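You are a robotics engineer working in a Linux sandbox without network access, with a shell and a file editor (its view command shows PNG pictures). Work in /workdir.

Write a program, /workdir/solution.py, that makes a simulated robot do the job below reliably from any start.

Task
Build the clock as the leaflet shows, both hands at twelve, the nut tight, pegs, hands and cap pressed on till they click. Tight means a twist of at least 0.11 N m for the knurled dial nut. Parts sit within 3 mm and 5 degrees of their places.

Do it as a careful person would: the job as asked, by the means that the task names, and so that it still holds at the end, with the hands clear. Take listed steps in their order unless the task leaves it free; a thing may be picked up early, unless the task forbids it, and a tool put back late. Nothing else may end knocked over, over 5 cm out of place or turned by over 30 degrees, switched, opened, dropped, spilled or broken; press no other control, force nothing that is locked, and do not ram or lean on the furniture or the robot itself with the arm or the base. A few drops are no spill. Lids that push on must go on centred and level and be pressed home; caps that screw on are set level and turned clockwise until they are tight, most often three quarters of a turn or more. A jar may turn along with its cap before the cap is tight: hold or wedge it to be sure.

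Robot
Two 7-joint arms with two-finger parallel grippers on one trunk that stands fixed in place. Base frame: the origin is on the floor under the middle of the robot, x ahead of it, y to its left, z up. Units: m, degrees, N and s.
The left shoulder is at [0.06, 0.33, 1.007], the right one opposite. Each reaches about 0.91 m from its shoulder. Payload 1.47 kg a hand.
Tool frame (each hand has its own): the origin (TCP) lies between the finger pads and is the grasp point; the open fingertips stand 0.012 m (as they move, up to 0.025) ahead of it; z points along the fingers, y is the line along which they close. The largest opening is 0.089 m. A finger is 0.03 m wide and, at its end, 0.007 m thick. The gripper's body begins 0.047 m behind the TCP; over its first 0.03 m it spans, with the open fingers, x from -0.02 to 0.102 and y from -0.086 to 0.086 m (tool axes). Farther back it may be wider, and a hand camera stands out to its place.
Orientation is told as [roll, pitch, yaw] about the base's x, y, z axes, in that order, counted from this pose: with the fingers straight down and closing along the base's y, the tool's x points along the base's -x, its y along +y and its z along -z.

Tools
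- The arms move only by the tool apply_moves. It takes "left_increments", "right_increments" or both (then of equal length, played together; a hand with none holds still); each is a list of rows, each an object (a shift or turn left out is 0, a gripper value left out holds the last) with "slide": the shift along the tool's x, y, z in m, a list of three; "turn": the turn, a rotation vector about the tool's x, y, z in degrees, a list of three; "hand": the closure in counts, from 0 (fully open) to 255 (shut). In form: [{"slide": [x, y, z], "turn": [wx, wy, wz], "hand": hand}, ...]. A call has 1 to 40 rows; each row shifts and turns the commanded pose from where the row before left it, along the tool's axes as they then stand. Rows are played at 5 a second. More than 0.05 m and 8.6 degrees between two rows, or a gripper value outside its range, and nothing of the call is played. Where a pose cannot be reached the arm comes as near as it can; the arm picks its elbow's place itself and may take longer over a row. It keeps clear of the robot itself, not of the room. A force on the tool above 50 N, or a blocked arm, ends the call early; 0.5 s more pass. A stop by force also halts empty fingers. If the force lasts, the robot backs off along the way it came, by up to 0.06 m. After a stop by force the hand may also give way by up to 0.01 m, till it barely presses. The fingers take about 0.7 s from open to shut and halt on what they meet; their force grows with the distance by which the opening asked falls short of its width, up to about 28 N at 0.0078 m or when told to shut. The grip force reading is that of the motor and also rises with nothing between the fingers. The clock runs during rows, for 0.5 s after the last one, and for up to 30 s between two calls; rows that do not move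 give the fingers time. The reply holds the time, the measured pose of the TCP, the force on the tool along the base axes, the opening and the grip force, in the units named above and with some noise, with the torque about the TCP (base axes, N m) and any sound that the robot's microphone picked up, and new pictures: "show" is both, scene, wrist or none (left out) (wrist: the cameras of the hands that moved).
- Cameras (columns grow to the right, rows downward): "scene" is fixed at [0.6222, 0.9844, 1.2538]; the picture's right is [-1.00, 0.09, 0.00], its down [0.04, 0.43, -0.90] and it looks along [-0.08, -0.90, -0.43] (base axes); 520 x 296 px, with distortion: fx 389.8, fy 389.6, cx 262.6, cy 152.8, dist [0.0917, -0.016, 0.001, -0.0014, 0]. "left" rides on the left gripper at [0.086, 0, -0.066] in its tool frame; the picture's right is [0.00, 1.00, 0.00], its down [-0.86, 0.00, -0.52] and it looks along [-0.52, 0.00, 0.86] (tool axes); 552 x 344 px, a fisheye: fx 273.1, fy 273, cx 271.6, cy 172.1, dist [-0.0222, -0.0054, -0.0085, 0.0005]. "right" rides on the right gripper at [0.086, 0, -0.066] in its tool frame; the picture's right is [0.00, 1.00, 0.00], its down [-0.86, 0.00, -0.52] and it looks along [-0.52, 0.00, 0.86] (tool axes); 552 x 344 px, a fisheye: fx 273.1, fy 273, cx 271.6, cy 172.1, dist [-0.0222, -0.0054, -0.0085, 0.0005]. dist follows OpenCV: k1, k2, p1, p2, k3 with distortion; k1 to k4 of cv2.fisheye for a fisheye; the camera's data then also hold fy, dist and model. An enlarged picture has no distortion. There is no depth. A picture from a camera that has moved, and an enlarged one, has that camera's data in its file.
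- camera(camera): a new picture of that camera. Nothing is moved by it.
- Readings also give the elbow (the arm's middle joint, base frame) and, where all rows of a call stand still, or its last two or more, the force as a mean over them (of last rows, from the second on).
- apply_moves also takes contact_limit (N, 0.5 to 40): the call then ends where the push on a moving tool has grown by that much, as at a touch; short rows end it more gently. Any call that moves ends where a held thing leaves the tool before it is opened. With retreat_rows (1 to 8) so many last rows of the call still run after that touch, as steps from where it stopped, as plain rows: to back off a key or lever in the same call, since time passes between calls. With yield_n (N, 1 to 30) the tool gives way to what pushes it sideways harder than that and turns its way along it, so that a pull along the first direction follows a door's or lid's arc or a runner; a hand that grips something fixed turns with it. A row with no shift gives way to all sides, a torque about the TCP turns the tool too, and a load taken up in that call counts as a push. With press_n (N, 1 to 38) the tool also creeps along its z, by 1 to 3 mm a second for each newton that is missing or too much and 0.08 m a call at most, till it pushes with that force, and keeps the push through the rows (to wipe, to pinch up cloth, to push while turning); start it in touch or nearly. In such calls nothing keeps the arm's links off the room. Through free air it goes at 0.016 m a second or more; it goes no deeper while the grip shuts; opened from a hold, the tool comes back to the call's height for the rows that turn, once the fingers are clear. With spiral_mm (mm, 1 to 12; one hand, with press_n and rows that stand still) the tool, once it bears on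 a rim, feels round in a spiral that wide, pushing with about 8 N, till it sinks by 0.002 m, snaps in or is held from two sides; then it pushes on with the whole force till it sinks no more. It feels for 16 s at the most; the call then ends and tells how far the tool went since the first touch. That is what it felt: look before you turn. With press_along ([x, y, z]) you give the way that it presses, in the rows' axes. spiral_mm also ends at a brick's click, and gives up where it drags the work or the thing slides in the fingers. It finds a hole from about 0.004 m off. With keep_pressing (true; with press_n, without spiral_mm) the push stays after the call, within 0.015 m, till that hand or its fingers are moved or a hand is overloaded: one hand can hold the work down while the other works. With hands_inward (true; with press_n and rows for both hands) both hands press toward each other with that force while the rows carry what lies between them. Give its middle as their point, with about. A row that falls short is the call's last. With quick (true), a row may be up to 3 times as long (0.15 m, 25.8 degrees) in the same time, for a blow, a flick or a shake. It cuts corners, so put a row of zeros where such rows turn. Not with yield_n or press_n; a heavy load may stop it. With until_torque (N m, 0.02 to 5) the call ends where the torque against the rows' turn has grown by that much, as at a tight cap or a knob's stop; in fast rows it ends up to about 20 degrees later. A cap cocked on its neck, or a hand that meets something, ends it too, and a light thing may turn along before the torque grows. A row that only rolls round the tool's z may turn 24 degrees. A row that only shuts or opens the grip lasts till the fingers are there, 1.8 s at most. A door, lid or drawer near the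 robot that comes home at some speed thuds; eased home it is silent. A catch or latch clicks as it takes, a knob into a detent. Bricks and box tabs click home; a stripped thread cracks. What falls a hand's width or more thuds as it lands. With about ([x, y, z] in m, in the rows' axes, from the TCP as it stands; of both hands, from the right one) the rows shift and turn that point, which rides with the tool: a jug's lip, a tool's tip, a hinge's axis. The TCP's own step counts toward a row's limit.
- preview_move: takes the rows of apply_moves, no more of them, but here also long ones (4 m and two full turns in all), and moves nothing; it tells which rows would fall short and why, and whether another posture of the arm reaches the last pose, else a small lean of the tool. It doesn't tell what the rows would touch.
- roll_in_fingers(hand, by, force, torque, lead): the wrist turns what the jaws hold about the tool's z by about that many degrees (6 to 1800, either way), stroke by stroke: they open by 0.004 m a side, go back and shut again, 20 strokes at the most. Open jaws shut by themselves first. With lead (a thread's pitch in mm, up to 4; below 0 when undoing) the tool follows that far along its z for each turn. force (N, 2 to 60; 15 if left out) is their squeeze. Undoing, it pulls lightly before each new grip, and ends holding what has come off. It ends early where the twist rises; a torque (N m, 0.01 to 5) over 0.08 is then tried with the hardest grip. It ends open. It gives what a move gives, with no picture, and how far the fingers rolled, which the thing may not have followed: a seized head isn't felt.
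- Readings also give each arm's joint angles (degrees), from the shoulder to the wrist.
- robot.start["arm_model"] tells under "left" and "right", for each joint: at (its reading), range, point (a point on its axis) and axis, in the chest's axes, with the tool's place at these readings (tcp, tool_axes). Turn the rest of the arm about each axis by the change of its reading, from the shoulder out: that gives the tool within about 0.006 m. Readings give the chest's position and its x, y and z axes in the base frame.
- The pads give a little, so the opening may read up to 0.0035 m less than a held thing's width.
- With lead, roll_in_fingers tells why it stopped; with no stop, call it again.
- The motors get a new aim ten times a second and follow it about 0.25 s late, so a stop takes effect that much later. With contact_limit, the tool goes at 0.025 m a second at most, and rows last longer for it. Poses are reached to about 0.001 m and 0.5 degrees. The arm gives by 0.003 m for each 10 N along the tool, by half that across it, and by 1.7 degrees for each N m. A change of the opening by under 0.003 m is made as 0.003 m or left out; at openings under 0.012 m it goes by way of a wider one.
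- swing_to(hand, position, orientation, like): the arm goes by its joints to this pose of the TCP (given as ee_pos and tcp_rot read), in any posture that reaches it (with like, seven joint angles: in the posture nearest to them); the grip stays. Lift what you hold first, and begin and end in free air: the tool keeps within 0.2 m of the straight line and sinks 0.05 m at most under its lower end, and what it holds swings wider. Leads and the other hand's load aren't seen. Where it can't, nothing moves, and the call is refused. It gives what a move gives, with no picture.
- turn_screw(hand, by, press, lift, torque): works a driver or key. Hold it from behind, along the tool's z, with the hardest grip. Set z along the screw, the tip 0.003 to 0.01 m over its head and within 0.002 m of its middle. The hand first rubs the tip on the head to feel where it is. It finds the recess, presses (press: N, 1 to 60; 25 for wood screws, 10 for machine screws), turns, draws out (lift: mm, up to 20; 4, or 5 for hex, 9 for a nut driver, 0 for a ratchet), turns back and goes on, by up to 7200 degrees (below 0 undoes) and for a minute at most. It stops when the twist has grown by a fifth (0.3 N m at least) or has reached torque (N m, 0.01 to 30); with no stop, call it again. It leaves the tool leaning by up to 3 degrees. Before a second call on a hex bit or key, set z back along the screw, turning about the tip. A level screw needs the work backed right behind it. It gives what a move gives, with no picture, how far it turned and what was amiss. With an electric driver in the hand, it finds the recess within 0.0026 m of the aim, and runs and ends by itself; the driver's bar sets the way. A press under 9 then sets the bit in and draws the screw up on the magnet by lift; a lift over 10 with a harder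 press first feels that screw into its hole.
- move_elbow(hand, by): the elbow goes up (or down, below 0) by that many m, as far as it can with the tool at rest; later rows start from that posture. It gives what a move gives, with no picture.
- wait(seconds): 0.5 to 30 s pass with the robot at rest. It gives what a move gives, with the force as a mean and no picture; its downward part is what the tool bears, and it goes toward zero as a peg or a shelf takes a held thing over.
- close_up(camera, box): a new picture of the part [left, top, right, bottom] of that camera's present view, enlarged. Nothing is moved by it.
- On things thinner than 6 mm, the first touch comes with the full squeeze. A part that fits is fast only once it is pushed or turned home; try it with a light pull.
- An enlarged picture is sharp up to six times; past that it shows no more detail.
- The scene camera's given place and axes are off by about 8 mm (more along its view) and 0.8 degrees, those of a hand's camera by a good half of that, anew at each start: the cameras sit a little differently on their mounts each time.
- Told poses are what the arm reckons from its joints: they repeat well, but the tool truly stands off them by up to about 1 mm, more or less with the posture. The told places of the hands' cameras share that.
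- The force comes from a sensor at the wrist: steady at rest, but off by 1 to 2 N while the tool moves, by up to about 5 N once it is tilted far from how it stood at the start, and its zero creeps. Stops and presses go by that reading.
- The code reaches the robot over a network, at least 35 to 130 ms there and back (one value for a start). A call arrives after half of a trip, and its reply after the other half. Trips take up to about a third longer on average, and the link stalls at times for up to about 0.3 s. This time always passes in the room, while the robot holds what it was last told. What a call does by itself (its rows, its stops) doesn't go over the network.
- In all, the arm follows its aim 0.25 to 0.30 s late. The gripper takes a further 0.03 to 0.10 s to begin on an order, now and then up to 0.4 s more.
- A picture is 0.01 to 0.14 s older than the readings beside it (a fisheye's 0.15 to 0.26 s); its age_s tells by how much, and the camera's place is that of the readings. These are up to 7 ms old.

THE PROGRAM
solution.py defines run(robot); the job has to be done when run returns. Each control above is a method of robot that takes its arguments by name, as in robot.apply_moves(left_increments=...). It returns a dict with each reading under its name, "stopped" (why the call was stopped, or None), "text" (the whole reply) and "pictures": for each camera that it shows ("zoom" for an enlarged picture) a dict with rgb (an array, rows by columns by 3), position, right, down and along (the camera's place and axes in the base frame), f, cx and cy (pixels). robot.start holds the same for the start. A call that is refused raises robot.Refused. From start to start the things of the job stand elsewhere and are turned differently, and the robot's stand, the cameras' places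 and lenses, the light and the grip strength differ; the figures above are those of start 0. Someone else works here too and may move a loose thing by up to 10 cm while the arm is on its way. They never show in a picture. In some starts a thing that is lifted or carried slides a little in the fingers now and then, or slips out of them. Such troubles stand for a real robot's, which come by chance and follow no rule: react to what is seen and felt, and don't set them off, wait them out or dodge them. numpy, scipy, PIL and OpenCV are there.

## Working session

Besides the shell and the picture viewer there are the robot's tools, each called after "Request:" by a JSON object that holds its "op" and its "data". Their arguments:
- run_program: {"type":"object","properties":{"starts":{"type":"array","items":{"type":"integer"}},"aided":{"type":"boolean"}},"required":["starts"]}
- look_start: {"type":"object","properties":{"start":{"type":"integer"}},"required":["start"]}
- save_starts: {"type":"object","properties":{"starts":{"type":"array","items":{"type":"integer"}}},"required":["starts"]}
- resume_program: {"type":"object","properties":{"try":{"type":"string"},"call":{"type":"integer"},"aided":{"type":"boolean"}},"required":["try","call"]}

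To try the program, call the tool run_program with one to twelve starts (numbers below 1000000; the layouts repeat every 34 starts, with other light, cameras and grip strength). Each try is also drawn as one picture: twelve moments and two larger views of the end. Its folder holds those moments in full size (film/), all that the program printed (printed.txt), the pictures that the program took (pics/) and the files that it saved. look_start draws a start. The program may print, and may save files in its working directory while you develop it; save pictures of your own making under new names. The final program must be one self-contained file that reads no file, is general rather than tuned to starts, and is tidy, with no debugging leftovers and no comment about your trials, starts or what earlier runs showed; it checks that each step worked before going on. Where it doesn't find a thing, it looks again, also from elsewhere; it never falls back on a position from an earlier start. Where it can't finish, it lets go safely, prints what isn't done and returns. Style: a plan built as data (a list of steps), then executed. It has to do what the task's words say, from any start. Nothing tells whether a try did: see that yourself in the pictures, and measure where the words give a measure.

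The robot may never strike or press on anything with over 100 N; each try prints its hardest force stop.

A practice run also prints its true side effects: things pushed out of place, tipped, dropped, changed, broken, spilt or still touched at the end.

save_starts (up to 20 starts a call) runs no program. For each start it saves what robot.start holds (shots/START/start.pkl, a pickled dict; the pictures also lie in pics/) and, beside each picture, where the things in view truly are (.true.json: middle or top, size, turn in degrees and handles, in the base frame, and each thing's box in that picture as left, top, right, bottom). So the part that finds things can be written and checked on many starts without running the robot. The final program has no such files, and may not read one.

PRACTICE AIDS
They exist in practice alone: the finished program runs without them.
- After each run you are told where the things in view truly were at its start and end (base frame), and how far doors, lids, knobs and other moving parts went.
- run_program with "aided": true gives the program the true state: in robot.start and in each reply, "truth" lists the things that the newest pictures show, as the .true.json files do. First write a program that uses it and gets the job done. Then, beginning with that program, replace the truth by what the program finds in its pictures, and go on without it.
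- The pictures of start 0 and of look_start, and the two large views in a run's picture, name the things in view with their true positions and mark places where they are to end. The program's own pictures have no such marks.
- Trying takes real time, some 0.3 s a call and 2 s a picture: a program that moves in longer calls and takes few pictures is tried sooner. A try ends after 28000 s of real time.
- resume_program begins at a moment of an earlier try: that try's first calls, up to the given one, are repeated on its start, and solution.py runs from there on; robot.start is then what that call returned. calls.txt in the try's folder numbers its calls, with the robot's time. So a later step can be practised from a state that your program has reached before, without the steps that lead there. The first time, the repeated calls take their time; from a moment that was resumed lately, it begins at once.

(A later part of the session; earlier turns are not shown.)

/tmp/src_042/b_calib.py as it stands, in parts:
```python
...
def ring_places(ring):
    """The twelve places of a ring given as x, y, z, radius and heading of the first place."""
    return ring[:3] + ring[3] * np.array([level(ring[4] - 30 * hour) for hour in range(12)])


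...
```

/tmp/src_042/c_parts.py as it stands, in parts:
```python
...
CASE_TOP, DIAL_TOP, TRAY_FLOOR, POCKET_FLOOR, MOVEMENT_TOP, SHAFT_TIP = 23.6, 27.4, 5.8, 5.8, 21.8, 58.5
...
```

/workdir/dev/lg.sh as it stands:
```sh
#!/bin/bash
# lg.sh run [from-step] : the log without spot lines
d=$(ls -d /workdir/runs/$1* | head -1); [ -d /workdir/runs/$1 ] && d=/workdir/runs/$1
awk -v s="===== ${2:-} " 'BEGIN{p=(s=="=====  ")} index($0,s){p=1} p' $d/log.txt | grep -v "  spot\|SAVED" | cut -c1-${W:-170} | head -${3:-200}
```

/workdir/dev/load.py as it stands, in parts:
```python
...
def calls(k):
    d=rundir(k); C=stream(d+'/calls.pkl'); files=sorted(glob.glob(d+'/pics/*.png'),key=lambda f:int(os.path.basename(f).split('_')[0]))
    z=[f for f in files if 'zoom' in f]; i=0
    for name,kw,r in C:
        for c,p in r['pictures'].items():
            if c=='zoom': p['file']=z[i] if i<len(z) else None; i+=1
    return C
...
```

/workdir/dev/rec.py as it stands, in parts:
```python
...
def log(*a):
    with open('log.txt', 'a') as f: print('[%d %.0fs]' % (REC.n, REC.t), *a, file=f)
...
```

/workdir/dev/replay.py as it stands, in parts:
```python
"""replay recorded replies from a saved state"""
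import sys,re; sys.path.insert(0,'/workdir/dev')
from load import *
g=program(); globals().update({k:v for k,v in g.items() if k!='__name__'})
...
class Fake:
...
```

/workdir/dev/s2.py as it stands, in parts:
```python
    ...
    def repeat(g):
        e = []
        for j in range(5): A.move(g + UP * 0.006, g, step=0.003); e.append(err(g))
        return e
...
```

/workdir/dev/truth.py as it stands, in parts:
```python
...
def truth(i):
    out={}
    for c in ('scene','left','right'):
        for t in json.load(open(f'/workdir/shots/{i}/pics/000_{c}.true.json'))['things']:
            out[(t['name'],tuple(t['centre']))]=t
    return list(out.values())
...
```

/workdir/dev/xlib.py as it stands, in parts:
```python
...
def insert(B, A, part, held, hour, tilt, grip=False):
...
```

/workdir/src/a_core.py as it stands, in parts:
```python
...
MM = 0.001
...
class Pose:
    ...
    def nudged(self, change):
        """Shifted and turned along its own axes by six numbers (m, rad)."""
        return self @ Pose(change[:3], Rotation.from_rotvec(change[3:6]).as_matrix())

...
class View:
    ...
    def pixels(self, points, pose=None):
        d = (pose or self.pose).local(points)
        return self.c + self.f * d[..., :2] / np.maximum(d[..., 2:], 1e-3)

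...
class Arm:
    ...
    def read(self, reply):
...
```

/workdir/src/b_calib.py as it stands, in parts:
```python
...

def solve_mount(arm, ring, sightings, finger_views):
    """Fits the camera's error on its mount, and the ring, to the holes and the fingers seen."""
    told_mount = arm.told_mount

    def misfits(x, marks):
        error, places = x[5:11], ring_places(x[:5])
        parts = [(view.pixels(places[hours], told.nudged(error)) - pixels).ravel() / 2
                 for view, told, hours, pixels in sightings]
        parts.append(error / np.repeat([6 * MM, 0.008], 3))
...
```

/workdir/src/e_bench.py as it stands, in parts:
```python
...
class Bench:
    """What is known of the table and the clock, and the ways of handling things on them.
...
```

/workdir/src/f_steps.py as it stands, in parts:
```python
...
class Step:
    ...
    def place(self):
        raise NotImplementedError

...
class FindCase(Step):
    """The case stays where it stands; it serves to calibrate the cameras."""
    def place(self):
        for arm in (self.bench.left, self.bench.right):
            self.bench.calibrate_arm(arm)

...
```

```bash
cd /workdir && W=170 dev/lg.sh 043_start8 7 28 | tail -19; cat runs/04[23]*/log.txt | grep -A1 "fingertips" | cut -c1-170 | grep -v "^--"; cat runs/04[23]*/log.txt | grep "\] press" | grep False | cut -c1-170
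```

```text
[350 471s] in hand [-0.2, -0.1, -0.1] [-0. -0.  0.] 0.77
[352 475s] face -0.9
[358 482s] feel [0.0, 0.0, 0.0] [0.5, 0.2, 9.0] through 10.2
[370 498s] press 0:-0 3:-0 5:0.6 7:1.1 10:2 10:4.7 12:4.8 15:5.2 17:6 19:6.3 21:6.5 23:6.5 27:6.7 [-1.1, -1.1, -6.7] False
[377 509s] clock left [-0.7, 0.0, 0.0] 3.41
[378 509s] sits ([-0.6, -1.3, 1.4], [-0.0, -0.0, 0.4]) 0.57 21.9
[385 522s] fingertips tilt 10 height 3.1
[391 531s] press 0:-0 3:0.3 6:0.5 9:0.5 12:0.6 15:0.8 18:2.1 [-1.8, -2.5, -2.1] False
[393 534s] TROUBLE the orange peg has not clicked
[402 543s] clock right [0.4, -0.2, 0.0] 3.33
[403 543s] sits ([-0.8, -1.9, 2.9], [-0.0, 0.0, 0.2]) 0.58 25.4
[407 550s] fingertips tilt 10 height 3.4
[418 566s] press 0:-0 4:0.3 7:0.5 9:0.6 12:0.7 15:1.3 18:2.3 20:2.4 23:2.5 27:2.6 30:2.8 28:6.1 [-0.7, -2.3, -6.1] True
[424 572s] clock right [0.4, -0.3, 0.0] 3.32
[425 572s] sits ([-0.7, -1.2, 1.3], [-0.0, 0.0, -0.1]) 0.61 25.3
[425 572s] ===== 8 press an orange peg in at 6 cpu 17
[439 588s] inspect orange peg ([638.6, -294.1, 756.1], [120.9, -12.5, 120.9]) tilt 90 0.86 40.8
[439 588s] relocate  gap 4.3
[445 595s] close [0.0, 0.0, 0.0] 0.0 w 22.1 cost 0.58 ([12.0, 1.3, 20.1], [-69.4, 69.2, 69.1])
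[329 450s] fingertips tilt 10 height 2.9
[337 460s] press 0:-0 3:0.1 6:0.2 9:0.3 12:0.5 14:0.5 16:0.7 19:1 19:4.4 [-0.3, -0.6, -4.4] True
[435 576s] fingertips tilt 10 height 2.8
[444 589s] press 0:-0 3:0.1 7:0.3 10:0.4 14:0.6 16:1.1 19:1.6 23:1.8 25:1.9 25:6 [-3.5, -0.4, -6.0] True
[360 494s] fingertips tilt 13 height 2.6
[370 508s] press 0:-0 3:-0.2 6:-0.1 9:0.1 12:0.2 14:0.2 16:0.4 18:0.9 21:1.5 23:1.4 22:4.5 [-0.5, -0.5, -4.5] True
[1666 2139s] fingertips tilt 10 height 0.5
[1671 2145s] press 0:-0 3:0.1 7:0.3 10:0.1 13:0.1 15:1.4 [-0.7, 0.5, -1.4] True
[597 815s] fingertips tilt 10 height 2.6
[604 825s] press 0:-0 3:0.1 6:0.2 9:0.3 12:0.6 15:0.7 16:2.2 18:4.1 [-1.0, 1.4, -4.1] True
[906 1216s] fingertips tilt 10 height 4.5
[914 1227s] press 0:-0 3:0.2 7:0.2 11:0.3 13:0.3 17:0.4 20:0.5 22:0.6 21:4.4 [-0.5, 0.3, -4.4] True
[385 522s] fingertips tilt 10 height 3.1
[391 531s] press 0:-0 3:0.3 6:0.5 9:0.5 12:0.6 15:0.8 18:2.1 [-1.8, -2.5, -2.1] False
[407 550s] fingertips tilt 10 height 3.4
[418 566s] press 0:-0 4:0.3 7:0.5 9:0.6 12:0.7 15:1.3 18:2.3 20:2.4 23:2.5 27:2.6 30:2.8 28:6.1 [-0.7, -2.3, -6.1] True
[1477 1993s] fingertips tilt 10 height 0.6
[1484 2002s] press 0:-0 3:0.2 6:0.2 9:0.3 11:0.4 14:0.5 16:0.7 17:2.3 [-0.7, 0.5, -2.3] True
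[315 428s] press 0:-0 2:0.2 5:1.4 7:1.9 9:2.4 10:4.8 12:5 14:5.7 16:5.9 18:6.8 20:6.9 22:7.3 25:7.3 27:7.4 [1.0, 0.3, -7.4] False
[423 560s] press 0:-0 4:0.1 6:0.5 8:1.2 8:4.1 11:4.1 15:5.3 18:6.1 21:6.4 24:6.8 26:7.3 [-2.3, 0.0, -7.3] False
[344 470s] press 0:-0 3:0.4 4:0.9 6:1.3 9:2.1 8:5.1 12:5.2 15:5.6 17:5.7 19:6.4 20:7.2 23:7.1 25:7.3 23:12.4 [0.3, 0.7, -12.4] False
[1652 2120s] press 0:-0 4:0.1 6:0.4 8:1.2 7:4.5 11:4.5 14:4.8 17:5.3 19:5.7 23:6.4 26:6.8 [-0.2, 0.2, -6.8] False
[585 798s] press 0:-0 3:1.1 4:1.6 8:2.4 10:2.8 10:6 14:6.3 16:6.6 19:7.3 20:8.4 23:9.2 26:9.3 [-0.7, 1.8, -9.3] False
[892 1198s] press 0:-0 2:0 6:0.4 8:1.4 8:4.3 12:4.4 15:4.9 17:5.2 20:5.9 23:6.2 26:7 [-0.7, 0.4, -7.0] False
[370 498s] press 0:-0 3:-0 5:0.6 7:1.1 10:2 10:4.7 12:4.8 15:5.2 17:6 19:6.3 21:6.5 23:6.5 27:6.7 [-1.1, -1.1, -6.7] False
[391 531s] press 0:-0 3:0.3 6:0.5 9:0.5 12:0.6 15:0.8 18:2.1 [-1.8, -2.5, -2.1] False
[1465 1976s] press 0:-0 3:0.2 4:0.6 8:1.5 9:1.9 10:4.9 13:4.9 15:5.1 18:5.5 20:5.7 23:6.4 24:7.2 25:10 24:12.8 [-1.7, 0.8, -12.8] False
```

```bash
cd /workdir && for d in runs/04[0-3]*; do grep -A3 "inspect movement" $d/log.txt | grep "close\|picked" | head -2 | sed 's/cost.*//; s/.*\] close.*\] / /; s/.*picked.* w/ ->/' | tr '\n' ' '; echo; done | head -24; for d in runs/04[0-3]*; do grep -h "\] meet" $d/log.txt | cut -c1-190 | head -2; done | head -30
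```

```text
 0.68 w 51.4   -> 53.1 [-0.1 -0.1  0.3] 27.5 
 0.6 w 51.1   -> 52.9 [ 0.2 -0.3  0.1] 27.8 
 0.49 w 56.0   -> 58.4 [-0.1 -0.1  0.4] 27.9 
 0.73 w 51.5   -> 53.2 [0.5 0.2 0.7] 28.0 
 0.65 w 54.6   -> 55.9 [-0.2 -0.1  0.2] 27.7 
 0.72 w 53.7   -> 55.5 [ 0.3 -0.2  0.1] 28.1 
 0.76 w 51.4   -> 53.1 [ 0.4 -0.1 -0.1] 27.9 
 0.69 w 54.6   -> 55.9 [-0.8  0.1  3.4] 28.4 
 0.75 w 56.0   -> 58.0 [0.6 0.  0.2] 27.3 
 0.72 w 50.1   -> 52.1 [1.2 0.2 0.5] 27.7 
 0.64 w 52.4   -> 54.4 [-0.3  0.8  2.3] 27.5 
 0.01 w 53.3   0.69 w 53.3  
 0.61 w 52.8   -> 54.1 [-0.8 -0.1  1.6] 28.0 
 0.72 w 51.4   -> 53.1 [ 0.1 -0.3 -0.2] 27.7 
 0.67 w 52.4   -> 54.4 [0.2 0.1 0.4] 27.6 
 0.6 w 51.1   -> 53.7 [ 0.9 -0.2  1.6] 27.4 
 0.69 w 50.1   -> 51.5 [0.6 0.2 2.7] 28.0 
 0.03 w 55.6   0.62 w 55.6  
 0.66 w 55.5   -> 58.1 [0.1 0.5 0.4] 28.4 
 0.49 w 55.9   -> 58.4 [ 0.1 -0.2  0.2] 27.3 
 0.71 w 51.5   -> 53.2 [0.5 0.2 1.4] 27.8 
 0.68 w 54.5   -> 55.9 [0.1 0.2 0.2] 27.6 
 0.72 w 56.0   -> 58.0 [0.5 0.3 0.1] 27.6 
[63 319s] meet [616.29, -216.17, 846.61] [-0.26, 0.33, 0.04] 0.98 tilt 30 [ -14.9   31.9    4.4  111.7   76.5   65.2 -173.4] [ 26.5  59.9   1.3  68.2 -87.1 -39.9  26.8]
[307 618s] meet [616.49, -232.17, 845.61] [0.09, 0.41, 0.1] 0.99 tilt 30 [ -16.3   32.1    4.2  111.1   75.    65.8 -173.1] [ 28.7  63.1  -0.5  61.6 -89.5 -40.1  32.6]
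[282 383s] meet [580.4, -238.9, 833.3] [-0.9, -0.6, 0.1] 1.0 tilt 30 [ -34.2   31.1   22.1  118.5   69.1   58.8 -175.6] [ 28.   55.2   5.7  83.1 -72.  -35.5   7.5]
[271 368s] meet [644.2, -234.8, 845.3] [1.5, -0.4, 0.1] 1.0 tilt 35 [ -17.    38.1    4.6  102.5   73.1   69.2 -170.2] [ 31.   76.9 -11.7  33.4 -93.8 -46.2  52.3]
[296 403s] meet [643.2, -235.6, 845.2] [1.2, -0.1, 0.2] 1.0 tilt 35 [ -17.3   38.1    4.7  102.8   73.3   69.4 -170.7] [ 30.8  78.  -10.3  29.2 -99.4 -45.   57.5]
[263 358s] meet [601.8, -224.1, 830.6] [0.1, -1.0, 0.1] 1.0 tilt 30 [ -24.6   32.6   14.1  114.6   72.9   60.7 -175.1] [ 26.5  58.7   4.   75.3 -80.5 -37.5  17.4]
[522 692s] meet [602.0, -248.6, 831.4] [-0.1, -0.9, 0.1] 1.0 tilt 30 [ -24.    33.3    9.9  112.9   72.1   64.7 -175.5] [ 29.2  62.8   2.5  65.8 -85.5 -37.   25.9]
[350 451s] meet [647.8, -229.4, 846.6] [0.1, 0.0, 0.1] 1.0 tilt 30 [ -14.7   36.5    3.7  103.7   74.2   66.2 -169.5] [ 32.3  77.2 -18.1  30.7 -93.2 -47.1  58.4]
[310 424s] meet [601.3, -173.0, 836.1] [-0.4, 0.0, -0.2] 0.8 tilt 30 [ -15.7   30.7   11.2  116.2   79.4   58.7 -175.3] [ 21.4  53.4   4.2  85.9 -78.5 -42.2   9.9]
[550 733s] meet [609.5, -230.2, 835.3] [-0.4, -0.2, 0.1] 0.99 tilt 30 [ -16.4   32.7    4.3  112.1   75.5   65.4 -174.5] [ 27.4  60.4   2.9  69.9 -84.6 -37.2  22.5]
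[329 428s] meet [597.0, -247.0, 832.5] [-0.5, -0.4, 0.0] 1.0 tilt 30 [ -24.5   32.2   10.7  114.    71.6   64.3 -175.1] [ 28.8  60.6   3.5  70.7 -81.8 -36.4  20.6]
[582 736s] meet [595.8, -246.2, 831.5] [-0.1, -0.1, 0.0] 0.98 tilt 30 [ -24.7   32.3   11.1  114.1   71.5   64.1 -175.5] [ 28.7  60.5   3.6  71.1 -81.9 -36.6  20.1]
[253 356s] meet [601.3, -300.8, 830.6] [1.0, -0.2, 0.0] 1.0 tilt 30 [ -24.6   34.8    3.8  109.    68.7   70.9 -174.9] [ 39.6  77.  -16.5  34.9 -89.3 -40.5  54.5]
[278 393s] meet [600.5, -300.6, 831.4] [1.3, 0.0, 0.0] 1.0 tilt 30 [ -24.8   34.8    4.   108.9   68.4   71.1 -175. ] [ 37.4  75.8  -7.6  35.8 -98.  -37.2  54.8]
[350 467s] meet [601.6, -228.9, 857.6] [-0.5, 0.1, 0.0] 0.98 tilt 30 [ -16.7   28.5    4.3  114.8   74.9   66.2 -173.2] [ 28.8  57.1   0.6  70.9 -86.5 -38.6  27.7]
[458 615s] meet [601.9, -228.8, 858.9] [-0.2, -0.8, 0.0] 1.0 tilt 30 [ -17.    28.2    4.7  115.    74.9   66.1 -172.9] [ 28.4  56.3   1.4  72.3 -85.8 -37.7  26. ]
[357 488s] meet [600.8, -236.6, 845.2] [0.8, -0.3, 0.0] 0.99 tilt 30 [ -17.7   29.7    4.5  114.8   75.1   66.1 -174.7] [ 28.4  58.5   2.6  71.2 -84.5 -36.8  24. ]
[471 648s] meet [600.9, -235.0, 844.9] [1.0, -0.2, 0.0] 0.98 tilt 30 [ -17.4   30.     4.3  114.5   74.9   66.3 -174.3] [ 28.1  58.7   2.7  71.3 -84.2 -37.2  23.9]
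[267 363s] meet [599.9, -238.4, 846.8] [-0.8, -0.8, 0.0] 1.0 tilt 30 [ -17.9   29.9    4.6  114.3   74.1   66.2 -174.2] [ 28.2  58.3   3.2  71.9 -84.  -36.5  23.1]
[337 453s] meet [600.6, -237.3, 847.4] [0.4, -0.8, 0.0] 0.99 tilt 30 [ -17.2   30.     3.8  114.3   74.7   66.8 -174.3] [ 28.3  57.8   3.2  72.  -84.5 -35.5  23.8]
```

```bash
cd /workdir && ls shots; cat dev/truth.py | head -30; ls shots/17; python - <<'EOF'
import json,glob,re
for d in sorted(glob.glob('/workdir/runs/04[0-3]*'),key=lambda d:int(d.split('start')[1])):
    s=d.split('start')[1]
    fs=glob.glob(f'/workdir/shots/{s}/**/*.true.json',recursive=True)
    T={}
    for f in fs:
        j=json.load(open(f)); 
        for t in (j if isinstance(j,list) else j.get('things',[])): T[t['name']]=t
    c=[t for n,t in T.items() if 'case' in n]
    cal=re.findall(r'calibrated (\w+) \((\[.*?\]).*\) ([\d.]+)',open(d+'/log.txt').read())
    if c and cal: print(d[-11:],{k:v for k,v in c[0].items() if k in('middle','top','size')},[(a[0],a[1],round(float(a[2])*1000,4)) for a in cal])
EOF
```

```text
0
1
10
11
110
12
13
14
15
16
17
18
19
2
3
34
35
4
42
5
6
68
7
76
8
9
import json,sys,glob
def truth(i):
    out={}
    for c in ('scene','left','right'):
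        for t in json.load(open(f'/workdir/shots/{i}/pics/000_{c}.true.json'))['things']:
            out[(t['name'],tuple(t['centre']))]=t
    return list(out.values())
if __name__=='__main__':
    for i in sys.argv[1:]:
        print('== start',i)
        for t in sorted(truth(i),key=lambda t:t['name']):
            print('  ',t['name'],t['centre'],t['size'],t['yaw'],t['tilt'],t['foot_top_z'],{k:v for k,v in t.items() if k not in('name','centre','size','yaw','tilt','foot_top_z','box')})
pics
start.pkl
/041_start0 {'size': [0.144, 0.181, 0.032]} [('left', '[675.1, 33.9, 744.6]', 1.0074), ('right', '[675.0, 33.6, 744.2]', 1.0084)]
/041_start1 {'size': [0.144, 0.18, 0.032]} [('left', '[626.6, -46.3, 742.3]', 1.005), ('right', '[625.9, -46.3, 742.5]', 1.0021)]
/043_start2 {'size': [0.157, 0.197, 0.035]} [('left', '[628.8, 148.6, 745.2]', 1.091), ('right', '[628.5, 148.3, 743.8]', 1.0963)]
/041_start2 {'size': [0.157, 0.197, 0.035]} [('left', '[628.6, 148.5, 745.3]', 1.0902), ('right', '[628.7, 148.4, 743.4]', 1.0971)]
/041_start3 {'size': [0.145, 0.182, 0.032]} [('left', '[711.5, -92.7, 750.6]', 1.0125), ('right', '[710.9, -91.9, 750.8]', 1.0091)]
/043_start3 {'size': [0.145, 0.182, 0.032]} [('left', '[711.3, -92.6, 750.7]', 1.0118), ('right', '[710.7, -91.9, 750.5]', 1.0099)]
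/043_start4 {'size': [0.152, 0.19, 0.034]} [('left', '[730.5, -82.9, 750.0]', 1.0616), ('right', '[732.3, -81.4, 749.2]', 1.0693)]
/042_start4 {'size': [0.152, 0.19, 0.034]} [('left', '[730.3, -82.9, 749.4]', 1.0622), ('right', '[732.4, -81.5, 749.2]', 1.0707)]
/041_start4 {'size': [0.152, 0.19, 0.034]} [('left', '[730.6, -83.0, 749.7]', 1.063), ('right', '[732.4, -81.4, 748.6]', 1.0715)]
/041_start5 {'size': [0.151, 0.189, 0.034]} [('left', '[640.9, -91.1, 744.9]', 1.0567), ('right', '[640.3, -91.4, 744.1]', 1.0525)]
/042_start6 {'size': [0.157, 0.197, 0.035]} [('left', '[726.5, -49.2, 736.1]', 1.1006), ('right', '[725.6, -49.3, 736.2]', 1.0975)]
/043_start6 {'size': [0.157, 0.197, 0.035]} [('left', '[726.4, -49.2, 735.6]', 1.1028), ('right', '[725.7, -49.2, 736.0]', 1.0985)]
/042_start7 {'size': [0.141, 0.177, 0.032]} [('left', '[655.9, 1.2, 732.1]', 0.9845), ('right', '[655.0, 0.8, 731.9]', 0.9823)]
/042_start8 {'size': [0.147, 0.185, 0.033]} [('left', '[671.5, -24.9, 744.0]', 1.0271), ('right', '[671.5, -23.7, 744.3]', 1.0279)]
/043_start8 {'size': [0.147, 0.185, 0.033]} [('left', '[671.8, -24.9, 744.3]', 1.0264), ('right', '[671.2, -23.8, 744.5]', 1.026)]
/042_start9 {'size': [0.149, 0.187, 0.033]} [('left', '[668.1, -2.3, 731.2]', 1.0428), ('right', '[668.2, -2.0, 731.3]', 1.0445)]
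043_start10 {'size': [0.147, 0.184, 0.033]} [('left', '[727.6, -105.6, 739.9]', 1.0265), ('right', '[729.6, -105.7, 740.6]', 1.0348)]
042_start12 {'size': [0.144, 0.181, 0.032]} [('left', '[653.9, -41.4, 732.3]', 1.009), ('right', '[654.1, -40.1, 732.6]', 1.0084)]
043_start12 {'size': [0.144, 0.181, 0.032]} [('left', '[654.0, -41.4, 731.5]', 1.0114), ('right', '[654.1, -40.1, 732.7]', 1.0084)]
043_start13 {'size': [0.147, 0.185, 0.033]} [('left', '[655.8, -28.2, 736.9]', 1.0279), ('right', '[654.1, -27.7, 735.4]', 1.0265)]
043_start14 {'size': [0.144, 0.18, 0.032]} [('left', '[651.2, -62.5, 731.5]', 1.0051), ('right', '[650.6, -62.8, 732.2]', 1.0015)]
043_start15 {'size': [0.141, 0.176, 0.031]} [('left', '[703.2, -70.6, 731.9]', 0.9839), ('right', '[702.6, -70.0, 731.7]', 0.9826)]
043_start16 {'size': [0.156, 0.196, 0.035]} [('left', '[633.0, -11.2, 749.0]', 1.0952), ('right', '[632.0, -10.9, 749.6]', 1.0908)]
043_start17 {'size': [0.157, 0.197, 0.035]} [('left', '[645.6, -25.6, 735.5]', 1.1026), ('right', '[644.2, -25.0, 738.4]', 1.0881)]
```

```bash
cd /workdir && cat > dev/q5.py <<'EOF'
import json,glob,re,sys
sys.path.insert(0,'dev'); from truth import truth
import numpy as np
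for d in sorted(glob.glob('/workdir/runs/'+sys.argv[1]+'*'),key=lambda d:int(d.split('start')[1])):
    s=d.split('start')[1]
    try: T=truth(s)
    except Exception: continue
    c=[t for t in T if 'case' in t['name']]
    w=[t for t in T if 'washer' in t['name']]
    cal=re.findall(r'calibrated (\w+) \((\[.*?\]).*\) ([\d.]+)',open(d+'/log.txt').read())
    if c and cal:
        c=c[0]; t=np.r_[c['centre'][:2],c['foot_top_z'][0]]*1000
        print(d[-11:],t,*[(a[0],np.round(eval(a[1])-t,1).tolist(),round(float(a[2])*1000,4)) for a in cal],[round((x['foot_top_z'][0]*1000-t[2])/float(cal[-1][2])/1000,1) for x in w])
EOF
python dev/q5.py '04[0-3]'
```

```text
/041_start0 [693.  34. 744.] ('left', [-17.9, -0.1, 0.6], 1.0074) ('right', [-18.0, -0.4, 0.2], 1.0084) [np.float64(13.9), np.float64(13.9)]
/041_start1 [644. -43. 741.] ('left', [-17.4, -3.3, 1.3], 1.005) ('right', [-18.1, -3.3, 1.5], 1.0021) [np.float64(15.0), np.float64(15.0)]
/043_start2 [649. 151. 743.] ('left', [-20.2, -2.4, 2.2], 1.091) ('right', [-20.5, -2.7, 0.8], 1.0963) [np.float64(14.6), np.float64(14.6)]
/041_start2 [649. 151. 743.] ('left', [-20.4, -2.5, 2.3], 1.0902) ('right', [-20.3, -2.6, 0.4], 1.0971) [np.float64(14.6), np.float64(14.6)]
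/041_start3 [730. -94. 750.] ('left', [-18.5, 1.3, 0.6], 1.0125) ('right', [-19.1, 2.1, 0.8], 1.0091) [np.float64(13.9), np.float64(13.9)]
/043_start3 [730. -94. 750.] ('left', [-18.7, 1.4, 0.7], 1.0118) ('right', [-19.3, 2.1, 0.5], 1.0099) [np.float64(13.9), np.float64(13.9)]
/043_start4 [750. -84. 748.] ('left', [-19.5, 1.1, 2.0], 1.0616) ('right', [-17.7, 2.6, 1.2], 1.0693) [np.float64(14.0), np.float64(14.0)]
/042_start4 [750. -84. 748.] ('left', [-19.7, 1.1, 1.4], 1.0622) ('right', [-17.6, 2.5, 1.2], 1.0707) [np.float64(14.0), np.float64(14.0)]
/041_start4 [750. -84. 748.] ('left', [-19.4, 1.0, 1.7], 1.063) ('right', [-17.6, 2.6, 0.6], 1.0715) [np.float64(14.0), np.float64(14.0)]
/041_start5 [660. -92. 743.] ('left', [-19.1, 0.9, 1.9], 1.0567) ('right', [-19.7, 0.6, 1.1], 1.0525) [np.float64(14.3), np.float64(14.3)]
/042_start6 [746. -48. 735.] ('left', [-19.5, -1.2, 1.1], 1.1006) ('right', [-20.4, -1.3, 1.2], 1.0975) [np.float64(14.6), np.float64(14.6)]
/043_start6 [746. -48. 735.] ('left', [-19.6, -1.2, 0.6], 1.1028) ('right', [-20.3, -1.2, 1.0], 1.0985) [np.float64(14.6), np.float64(14.6)]
/042_start7 [673.   2. 731.] ('left', [-17.1, -0.8, 1.1], 0.9845) ('right', [-18.0, -1.2, 0.9], 0.9823) [np.float64(13.2), np.float64(13.2)]
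/042_start8 [691. -24. 743.] ('left', [-19.5, -0.9, 1.0], 1.0271) ('right', [-19.5, 0.3, 1.3], 1.0279) [np.float64(13.6), np.float64(13.6)]
/043_start8 [691. -24. 743.] ('left', [-19.2, -0.9, 1.3], 1.0264) ('right', [-19.8, 0.2, 1.5], 1.026) [np.float64(13.6), np.float64(13.6)]
/042_start9 [687.  -3. 730.] ('left', [-18.9, 0.7, 1.2], 1.0428) ('right', [-18.8, 1.0, 1.3], 1.0445) [np.float64(14.4), np.float64(14.4)]
043_start10 [ 746. -105.  739.] ('left', [-18.4, -0.6, 0.9], 1.0265) ('right', [-16.4, -0.7, 1.6], 1.0348) [np.float64(14.5), np.float64(14.5)]
042_start12 [672. -43. 732.] ('left', [-18.1, 1.6, 0.3], 1.009) ('right', [-17.9, 2.9, 0.6], 1.0084) [np.float64(13.9), np.float64(13.9)]
043_start12 [672. -43. 732.] ('left', [-18.0, 1.6, -0.5], 1.0114) ('right', [-17.9, 2.9, 0.7], 1.0084) [np.float64(13.9), np.float64(13.9)]
043_start13 [674. -27. 735.] ('left', [-18.2, -1.2, 1.9], 1.0279) ('right', [-19.9, -0.7, 0.4], 1.0265) [np.float64(13.6), np.float64(13.6)]
043_start14 [670. -62. 731.] ('left', [-18.8, -0.5, 0.5], 1.0051) ('right', [-19.4, -0.8, 1.2], 1.0015) [np.float64(14.0), np.float64(14.0)]
043_start15 [721. -71. 732.] ('left', [-17.8, 0.4, -0.1], 0.9839) ('right', [-18.4, 1.0, -0.3], 0.9826) [np.float64(13.2), np.float64(13.2)]
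043_start16 [652. -13. 748.] ('left', [-19.0, 1.8, 1.0], 1.0952) ('right', [-20.0, 2.1, 1.6], 1.0908) [np.float64(14.7), np.float64(14.7)]
043_start17 [666. -25. 735.] ('left', [-20.4, -0.6, 0.5], 1.1026) ('right', [-21.8, 0.0, 3.4], 1.0881) [np.float64(14.7), np.float64(14.7)]
```

```bash
cd /workdir && cat > dev/q6.py <<'EOF'
import re,glob,sys
from collections import defaultdict
S=defaultdict(list)
for d in sorted(glob.glob('/workdir/runs/0*/log.txt')):
    if d.split('/')[-2][:3]<sys.argv[1]: continue
    for l in open(d):
        if '=====' in l: name=re.sub(r' at \d+','',l.split('=====')[1].split(' ',2)[2].split(' cpu')[0]).replace('an orange','a teal')
        m=re.search(r'feel (\[.*?\]) (\[.*?\]) through ([\d.]+)',l)
        if m: S[name].append('%s%.1f'%('' if eval(m[1])==[0,0,0] else '+',eval(m[2])[2]-float(m[3])))
        m=re.search(r'\] (ram|tip) (.*)',l)
        if m: S[m[1]].append(m[2].split()[-1].strip(']'))
for k,v in S.items(): print(k,len(v),' '.join(v[-60:]))
EOF
python dev/q6.py 036
```

```text
put the movement in the case
 8 -3.1 -1.5 -2.3 -1.5 -3.8 -1.7 -2.2 -1.2
put the rubber washer on the shaft
 8 -13.0 -14.8 -12.6 -12.6 -14.5 -12.0 -12.0 -13.3
ram 25 2.06 0.03 -0.9 -0.8 -1.2 -1.3 1.0 -1.0 -1.0 0.6 -1.2 -1.4 -1.2 -1.3 0.7 -0.9 -1.2 -1.0 -0.6 -1.7 -2.0 -1.2 0.6 -1.0 -1.3
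put the dial on
 14 -1.9 -1.5 -2.0 -2.1 -1.6 -2.0 -2.4 -2.1 -1.7 -2.3 -2.0 -0.8 -2.4 -1.4
press a teal peg in
 12 -1.8 -1.6 0.7 +1.2 +0.2 +-2.4 -1.0 -2.2 -1.0 -0.6 -1.8 -0.6
put the brass washer on the shaft
 6 -3.3 -2.4 -3.6 -3.2 0.9 +-2.7
screw the nut tight
 5 -1.8 -4.2 -2.8 -2.9 -0.9
press the hour hand on at twelve
 8 -3.5 -4.5 -4.0 -4.6 0.6 +1.2 +0.7 +-4.4
press the minute hand on at twelve
 10 -5.1 -7.2 -6.5 2.2 +2.9 +2.6 +3.0 +2.0 +-7.6 -7.1
tip 10 5.9 4.8 6.7 4.2 5.4 6.3 5.1 5.8 5.1 5.8
press the cap on
 6 -0.2 -1.1 -1.8 -0.9 -1.8 -1.6
put the movement in the case 17 -1.4 -2.4 -1.8 -1.9 -2.4 -2.6 -3.8 -1.7 -2.4 -2.5 -2.5 -1.4 -1.1 -2.2 -2.3 -1.3 -2.6
put the rubber washer on the shaft 17 -13.6 -12.4 -15.2 -11.1 -11.9 -12.9 -12.0 -14.2 -12.3 -14.5 -11.7 -13.0 -13.2 -13.2 -12.6 -14.4 -12.6
put the dial on 34 -2.0 -1.7 -1.7 -1.5 -2.1 -2.5 -1.9 -0.4 -2.4 -2.1 -2.3 -2.5 -2.1 -1.8 -2.0 -0.9 -2.6 -1.7 -1.8 -1.2 -2.5 -1.6 -2.2 -1.4 -2.3 -1.3 -2.3 -2.0 -2.6 -3.0 -2.2 -1.8 -2.3 -1.7
press a teal peg in 108 +0.7 +-0.8 -1.6 0.2 +1.2 +0.0 +-1.6 -1.8 -1.4 -2.1 0.5 +1.2 +0.2 +-2.2 -0.1 -0.5 -1.4 -1.4 -2.4 1.4 +1.1 +0.6 +-0.6 -1.6 -0.1 0.6 +1.3 +0.3 +-0.8 -1.9 -2.5 -1.1 -2.6 -0.9 0.3 +0.9 +-2.0 -1.8 -1.2 0.4 +1.0 +-2.0 -1.6 -2.0 -1.2 -2.4 -1.1 -1.7 -0.9 -2.2 0.0 +1.3 +-0.3 0.3 +1.1 +0.3 +-2.2 -1.8 -0.8 -1.1
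put the brass washer on the shaft 81 3.3 +3.1 +3.1 +3.1 +3.1 +3.2 +3.2 +3.4 +3.1 +3.1 +3.0 +2.9 +2.9 +3.0 +3.0 +3.0 +2.9 +2.9 +3.2 2.8 +2.9 +2.9 +2.8 +2.8 +3.0 +2.8 +3.0 +2.9 +3.1 +2.9 +2.7 +2.7 +2.7 +3.0 +3.0 +3.0 +2.8 +3.1 2.9 +3.1 +3.1 +2.9 +3.0 +2.9 +3.1 +3.0 +2.9 +2.9 +3.1 +2.9 +3.0 +3.0 +2.9 +3.1 +3.0 +3.0 +3.2 -3.2 -2.5 -2.3
screw the nut tight 4 -3.3 -1.4 -2.3 -2.7
press the hour hand on at twelve 5 -4.4 -4.5 -0.2 0.4 +-4.8
press the minute hand on at twelve 5 -5.7 3.0 +-6.5 -3.2 -6.8
press the cap on 4 -1.3 -1.8 -2.2 -1.5
```

```bash
cd /workdir && cat > dev/q7.py <<'EOF'
import sys; sys.path.insert(0,'/workdir/dev')
from replay import *
from truth import truth
orig=g['solve_mount']; out=[]
def spy(arm,ring,sightings,finger_views):
    r,e=orig(arm,ring,sightings,finger_views)
    def mis(x,sel=range(9),fix=None):
        err=x[5:11] if fix is None else fix
        return np.concatenate([(v.pixels(ring_places(x[:5])[h],t.nudged(err))-p).ravel() for i,(v,t,h,p) in enumerate(sightings) if i in sel]+[x[5:11]/np.repeat([6*MM,0.008],3)*0.3])
    st=np.r_[[MM]*4,1,[MM]*6]; x0=np.r_[r,e]
    a=least_squares(mis,x0,x_scale=st); b=least_squares(mis,x0,x_scale=st,args=((1,2),e))
    f=lambda x:'z %+.1f k %.4f'%((x[2]-CASE_TOP*0.995*x[3]/60)*1000-T,0.995*x[3]/0.06)
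    print(run,arm.side,len(sightings),'|',f(r),'rms %.2f'%np.std(mis(x0)),'| holes',f(a.x),'rms %.2f'%np.std(a.fun),np.round((a.x[5:11]-e)*1000,1),'| shift',f(b.x),'| e',np.round(e*1000,1))
    return r,e
g['solve_mount']=spy
for run in sys.argv[1:]:
    T=[t for t in truth(run.split('start')[1]) if 'case' in t['name']][0]['foot_top_z'][0]*1000
    C=calls(run); F=Fake(C,0); S=pickle.load(open('shots/%s/start.pkl'%run.split('start')[1],'rb')); F.start=S
    B=Bench(F)
    try: FindCase(B).place()
    except End as e: print('end',e)
EOF
python dev/q7.py 043_start17 043_start4 043_start2 043_start13 043_start12 043_start15 043_start10 043_start8
```

```text
043_start17 left 6 | z -0.7 k 1.1026 rms 0.47 | holes z +0.0 k 1.1022 rms 0.34 [ 0.2 -1.2 -0.9 -3.5 -0.5 -1.8] | shift z -0.8 k 1.1031 | e [-3.1  1.4 -0.8  6.8  0.2  0.9]
043_start17 right 6 | z +2.2 k 1.0881 rms 0.74 | holes z +4.3 k 1.0950 rms 0.40 [ 0.1  1.2 -3.5  2.7 -0.5 -2.5] | shift z +0.8 k 1.0946 | e [-0.8  2.2  5.2  6.6 -4.5  0.8]
043_start4 left 6 | z +0.8 k 1.0616 rms 0.44 | holes z -0.1 k 1.0603 rms 0.38 [ 0.2  0.2  1.2  0.1 -1.  -0.6] | shift z +1.0 k 1.0609 | e [-0.3 -7.  -7.8  5.9 -3.3  0.5]
043_start4 right 6 | z +0.0 k 1.0693 rms 0.67 | holes z -0.0 k 1.0649 rms 0.25 [-0.4 -2.7  0.8 -6.9  0.9 -0.4] | shift z +1.1 k 1.0656 | e [-1.8  0.5 -8.5  0.6 -5.2 -5.1]
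043_start2 left 6 | z +1.0 k 1.0910 rms 0.44 | holes z +1.1 k 1.0932 rms 0.27 [-0.1  1.  -0.4  2.7 -0.7  0.8] | shift z +0.6 k 1.0934 | e [-3.5 -4.   3.5 -3.2  3.  -0.8]
043_start2 right 6 | z -0.4 k 1.0963 rms 0.37 | holes z -1.7 k 1.0946 rms 0.23 [-0.2  0.4  1.8  0.9  0.3  1.2] | shift z -0.1 k 1.0953 | e [ 1.7  3.7  2.9  5.6 -1.   0.3]
043_start13 left 6 | z +0.7 k 1.0279 rms 0.41 | holes z -0.2 k 1.0269 rms 0.21 [-0.6  0.5  1.2  1.3  0.2  3.1] | shift z +1.0 k 1.0269 | e [ -3.8  -5.6 -10.9  -5.8   1.2  10.5]
043_start13 right 6 | z -0.8 k 1.0265 rms 0.45 | holes z +0.0 k 1.0292 rms 0.15 [-0.9  0.8 -1.3  2.   1.1  4. ] | shift z -1.4 k 1.0293 | e [-0.6  3.8  3.5 -4.3 -3.2 -5.6]
043_start12 left 6 | z -1.7 k 1.0114 rms 0.35 | holes z -1.3 k 1.0136 rms 0.22 [-0.4  0.7 -0.9  1.5  0.8 -1.9] | shift z -2.5 k 1.0130 | e [-1.   1.9 -4.7 -1.2 -1.4  2.7]
043_start12 right 6 | z -0.5 k 1.0084 rms 0.57 | holes z +0.8 k 1.0090 rms 0.29 [-1.1 -1.4 -1.8 -4.3  3.8 -1.3] | shift z -0.7 k 1.0088 | e [ -0.7   4.2  -4.4   5.2 -10.    0.2]
043_start15 left 6 | z -1.3 k 0.9839 rms 0.29 | holes z -2.0 k 0.9820 rms 0.19 [-0.4 -0.5  1.2 -1.2  0.9  1. ] | shift z -0.8 k 0.9825 | e [-5.2 -3.6 -1.8 -1.4 -1.7  4.3]
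043_start15 right 6 | z -1.5 k 0.9826 rms 0.34 | holes z -1.0 k 0.9830 rms 0.26 [-0.3 -0.3 -0.6 -0.8  1.9 -1.8] | shift z -1.5 k 0.9828 | e [-7.7  4.9 13.  -4.2 -6.8 -1.7]
043_start10 left 6 | z -0.3 k 1.0265 rms 0.48 | holes z -0.7 k 1.0240 rms 0.28 [-0.4 -1.4  0.9 -3.9  1.9  2.6] | shift z +0.3 k 1.0244 | e [-1.6  5.6 -5.8  0.3  2.3  6.2]
043_start10 right 6 | z +0.4 k 1.0348 rms 0.95 | holes z -1.0 k 1.0254 rms 0.40 [-0.2 -2.9  3.4 -6.7 -0.3  2.3] | shift z +2.8 k 1.0266 | e [ 1.8  4.2 -4.   0.6  4.3  2.6]
043_start8 left 6 | z +0.1 k 1.0264 rms 0.30 | holes z -0.4 k 1.0263 rms 0.22 [-0.1  0.8  0.7  2.4  0.3  0.2] | shift z +0.2 k 1.0267 | e [ -3.7  -2.9   2.9   1.2 -11.2  -0.1]
043_start8 right 6 | z +0.3 k 1.0260 rms 0.43 | holes z +0.0 k 1.0269 rms 0.25 [-0.   0.4  0.1  0.1 -1.3 -0.8] | shift z -0.0 k 1.0277 | e [-2.5 -0.2  7.3 -5.7 -4.8 -3.5]
```

```bash
cd /workdir && cat > dev/q8.py <<'EOF'
import glob,re,sys
sys.path.insert(0,'dev'); from truth import truth
import numpy as np
for d in sorted(glob.glob('/workdir/runs/'+sys.argv[1]+'*'),key=lambda d:int(d.split('start')[1])):
    s=d.split('start')[1]
    try: T=[t for t in truth(s) if 'case' in t['name']][0]['foot_top_z'][0]*1000
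    except Exception: continue
    L=open(d+'/log.txt').read()
    cal=re.findall(r'calibrated (\w+) \((\[.*?\]).*\) ([\d.]+)',L)
    if not cal: continue
    k=np.mean([float(c[2]) for c in cal])*1000
    P=[(eval(p)[2],int(t)) for p,t in re.findall(r'inspect \w+ peg \((\[.*?\]).* tilt (\d+)',L)]
    ly=[z-T-11.8*k for z,t in P if 85<t<95 and z-T>9*k]; up=[z-T-19.8*k for z,t in P if t<5]
    W=[eval(p)[2]-T-14.1*k for p in re.findall(r'inspect \w+ washer \((\[.*?\])',L)[:1]]
    M=[eval(p)[2]-T-5.8*k for p in re.findall(r'inspect movement \((\[.*?\])',L)[:1]]
    print(d[-11:],'cal L %+.1f'%(eval(cal[0][1])[2]-1.2-T),np.round(W+M,1),'R %+.1f'%(eval(cal[1][1])[2]-1.2-T),'lying',np.round(ly[:8],1),'up',np.round(up[:5],1))
EOF
python dev/q8.py '04[23]'
```

```text
/043_start2 cal L +1.0 [-0.7] R -0.4 lying [] up []
/043_start3 cal L -0.5 [-0.6 -0.7] R -0.7 lying [-1.4] up []
/043_start4 cal L +0.8 [0.2 0.4] R +0.0 lying [1.2 1.4] up []
/042_start4 cal L +0.2 [ 0.1 -0.2] R +0.0 lying [1.9] up []
/042_start6 cal L -0.1 [ 0.2 -0.6] R +0.0 lying [0.2 0. ] up []
/043_start6 cal L -0.6 [-1.6 -0.9] R -0.2 lying [ 0.5  0.1  0.1 -0.1] up [0.1]
/042_start7 cal L -0.1 [-0.4 -0.3] R -0.3 lying [-0.4 -0.3 -0.  -1.1 -0.2 -0.9 -0.1] up [-0.5 -1.   0.  -0.2 -0.1]
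/042_start8 cal L -0.2 [ 0.4 -0.5] R +0.1 lying [ 0.7  0.8  0.9 -0.2  0.4] up []
/043_start8 cal L +0.1 [ 0.1 -1.2] R +0.3 lying [0.2 0.1 1.  1.  0.1 0.7 0.7 0.7] up [0.6]
/042_start9 cal L +0.0 [-4.9 -1.1] R +0.1 lying [ 0.2 -0.   0.2  0.5  0.4  0.1 -0.   0.7] up [-0.2  0.   0.4  0.4]
043_start10 cal L -0.3 [-0.3 -1.3] R +0.4 lying [2.1 1.8 2. ] up [1.8]
042_start12 cal L -0.9 [-0.5 -0.7] R -0.6 lying [-0.4 -0.1] up [-0.4]
043_start12 cal L -1.7 [-0.6 -1.3] R -0.5 lying [-0.2  0.1  0.1 -0.4  0.1 -0.3 -0.  -0.4] up [-0.4 -0.5  0.   0.3  0.1]
043_start13 cal L +0.7 [-0.5 -0.4] R -0.8 lying [-0.9 -0.4 -0.6 -0.8 -0.4] up [-0.1]
043_start14 cal L -0.7 [-0.7  0.4] R +0.0 lying [-0.3] up []
043_start15 cal L -1.3 [-1.1 -1.9] R -1.5 lying [-0.7 -1. ] up [-1.5]
043_start16 cal L -0.2 [-0.  -0.5] R +0.4 lying [0.3 0.4 0.6 0.6 0.5 0.3 0.8 0.2] up [0.2 0.7 0.6]
043_start17 cal L -0.7 [ 0.2 -0.8] R +2.2 lying [1.4 1.4 1.5 1.2 1.9 1.6 2.3 1.8] up [1.3 2.1 2.1 1.7 2.2]
```

```bash
cd /workdir && cat dev/main.py dev/hook.py dev/ed.py; cat dev/head.py | head -20
```

```text
def run(robot):
    job = restore(robot); B, first = job if job else (Bench(REC), 0)
    global TRIES
    TRIES = DEV_TRIES; ok = True; t0 = time.time()
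    try:
        for i, (name, kind, *details) in list(enumerate(PLAN))[first:LAST]:
            if i in SKIP: continue
            log('=====', i, name, 'cpu %.0f' % time.process_time())
            if i > first: save((B, i), str(i))
            if not carry_out(REC, kind(B, *details)): print('FAILED', i, name); ok = False; break
        if ok and LAST < len(PLAN): save((B, LAST), str(LAST))
        else:
            for arm in B.arms: succeeds(REC, B.park, arm)
            if ok: print('built')
    except Exception:
        log(traceback.format_exc()); print('CRASH', traceback.format_exc()[-300:])


def save(job, name):
    with open('state_%s.pkl' % name, 'wb') as f: pickle.dump((REC.n + REC.n0, job), f)
    log('SAVED', name, 'call', REC.n + REC.n0)
def restore(robot):
    global REC
    if not STATES or robot.start.get('time', 1) < 0.5:
        REC = Recorder(robot); REC.n0 = 0; return None
    REC = Recorder(robot)
    R = robot.start if 'left_ee_pos' in robot.start else REC.wait(seconds=0.5)
    STATE = min(STATES, key=lambda s: np.linalg.norm(np.r_[R['left_ee_pos'], R['right_ee_pos'], R['time'] / 1000] - s[0]))[1]
    n, job = pickle.loads(zlib.decompress(base64.b64decode(STATE))); REC.n0 = n
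    for a in job[0].arms: a.__dict__.setdefault('shades', dict(PALETTE))
    return job
def mm3(v): return (np.round(np.asarray(v) * 1000, 1) + 0.0).tolist()
def note(arm, what, reply=None):
    log(what, 'p', mm3(arm.pose.p), 'F', arm.force.tolist(), 'w %.1f' % (arm.opening * 1000), *([[l.split('; the commanded')[0][:170] for l in said(reply) if not l.startswith('stops so')]] if reply else []))
def show(view, groups=(), name=None):
    """draws outlines over a view and saves it"""
    im = np.clip(view.rgb, 0, 255).astype(np.uint8).copy()
    for pieces in groups:
        ends, sh, n = outline(view, pieces, 4.0)
        for p in view.pixels(between(pieces, ends, sh)):
            x, y = np.round(p).astype(int)
            if 0 < x < im.shape[1] and 0 <= y < im.shape[0]: im[y, x] = 255; im[y, x - 1] = 0
    cv2.imwrite('d%04d_%s.jpg' % (REC.n + REC.n0, name), im[:, :, ::-1], [cv2.IMWRITE_JPEG_QUALITY, 92])
def posed(part, pose): return [pose(part.mm * p) for p in part.pieces]
def pstr(pose): return mm3(pose.p), np.round(Rotation.from_matrix(pose.R).as_rotvec(degrees=True), 1).tolist()
_TR = []
def trace(*a): _TR.append(':'.join(str(float(x)).rstrip('0').rstrip('.') for x in a))
def traced():
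    s = ' '.join(_TR); _TR.clear(); return s
def sub(path, old, new, count=1):
    path='/workdir/src/'+[f for f in __import__('os').listdir('/workdir/src') if f.startswith(path)][0]
    s=open(path).read()
    assert s.count(old)>=1 and (count!=1 or s.count(old)==1), (path, s.count(old), old[:60])
    open(path,'w').write(s.replace(old,new))
import sys, types
__name__ = 'sol'
class _M(types.ModuleType):
    def __getattr__(s, k):
        try: return globals()[k]
        except KeyError: raise AttributeError(k)
sys.modules['sol'] = _M('sol')
```

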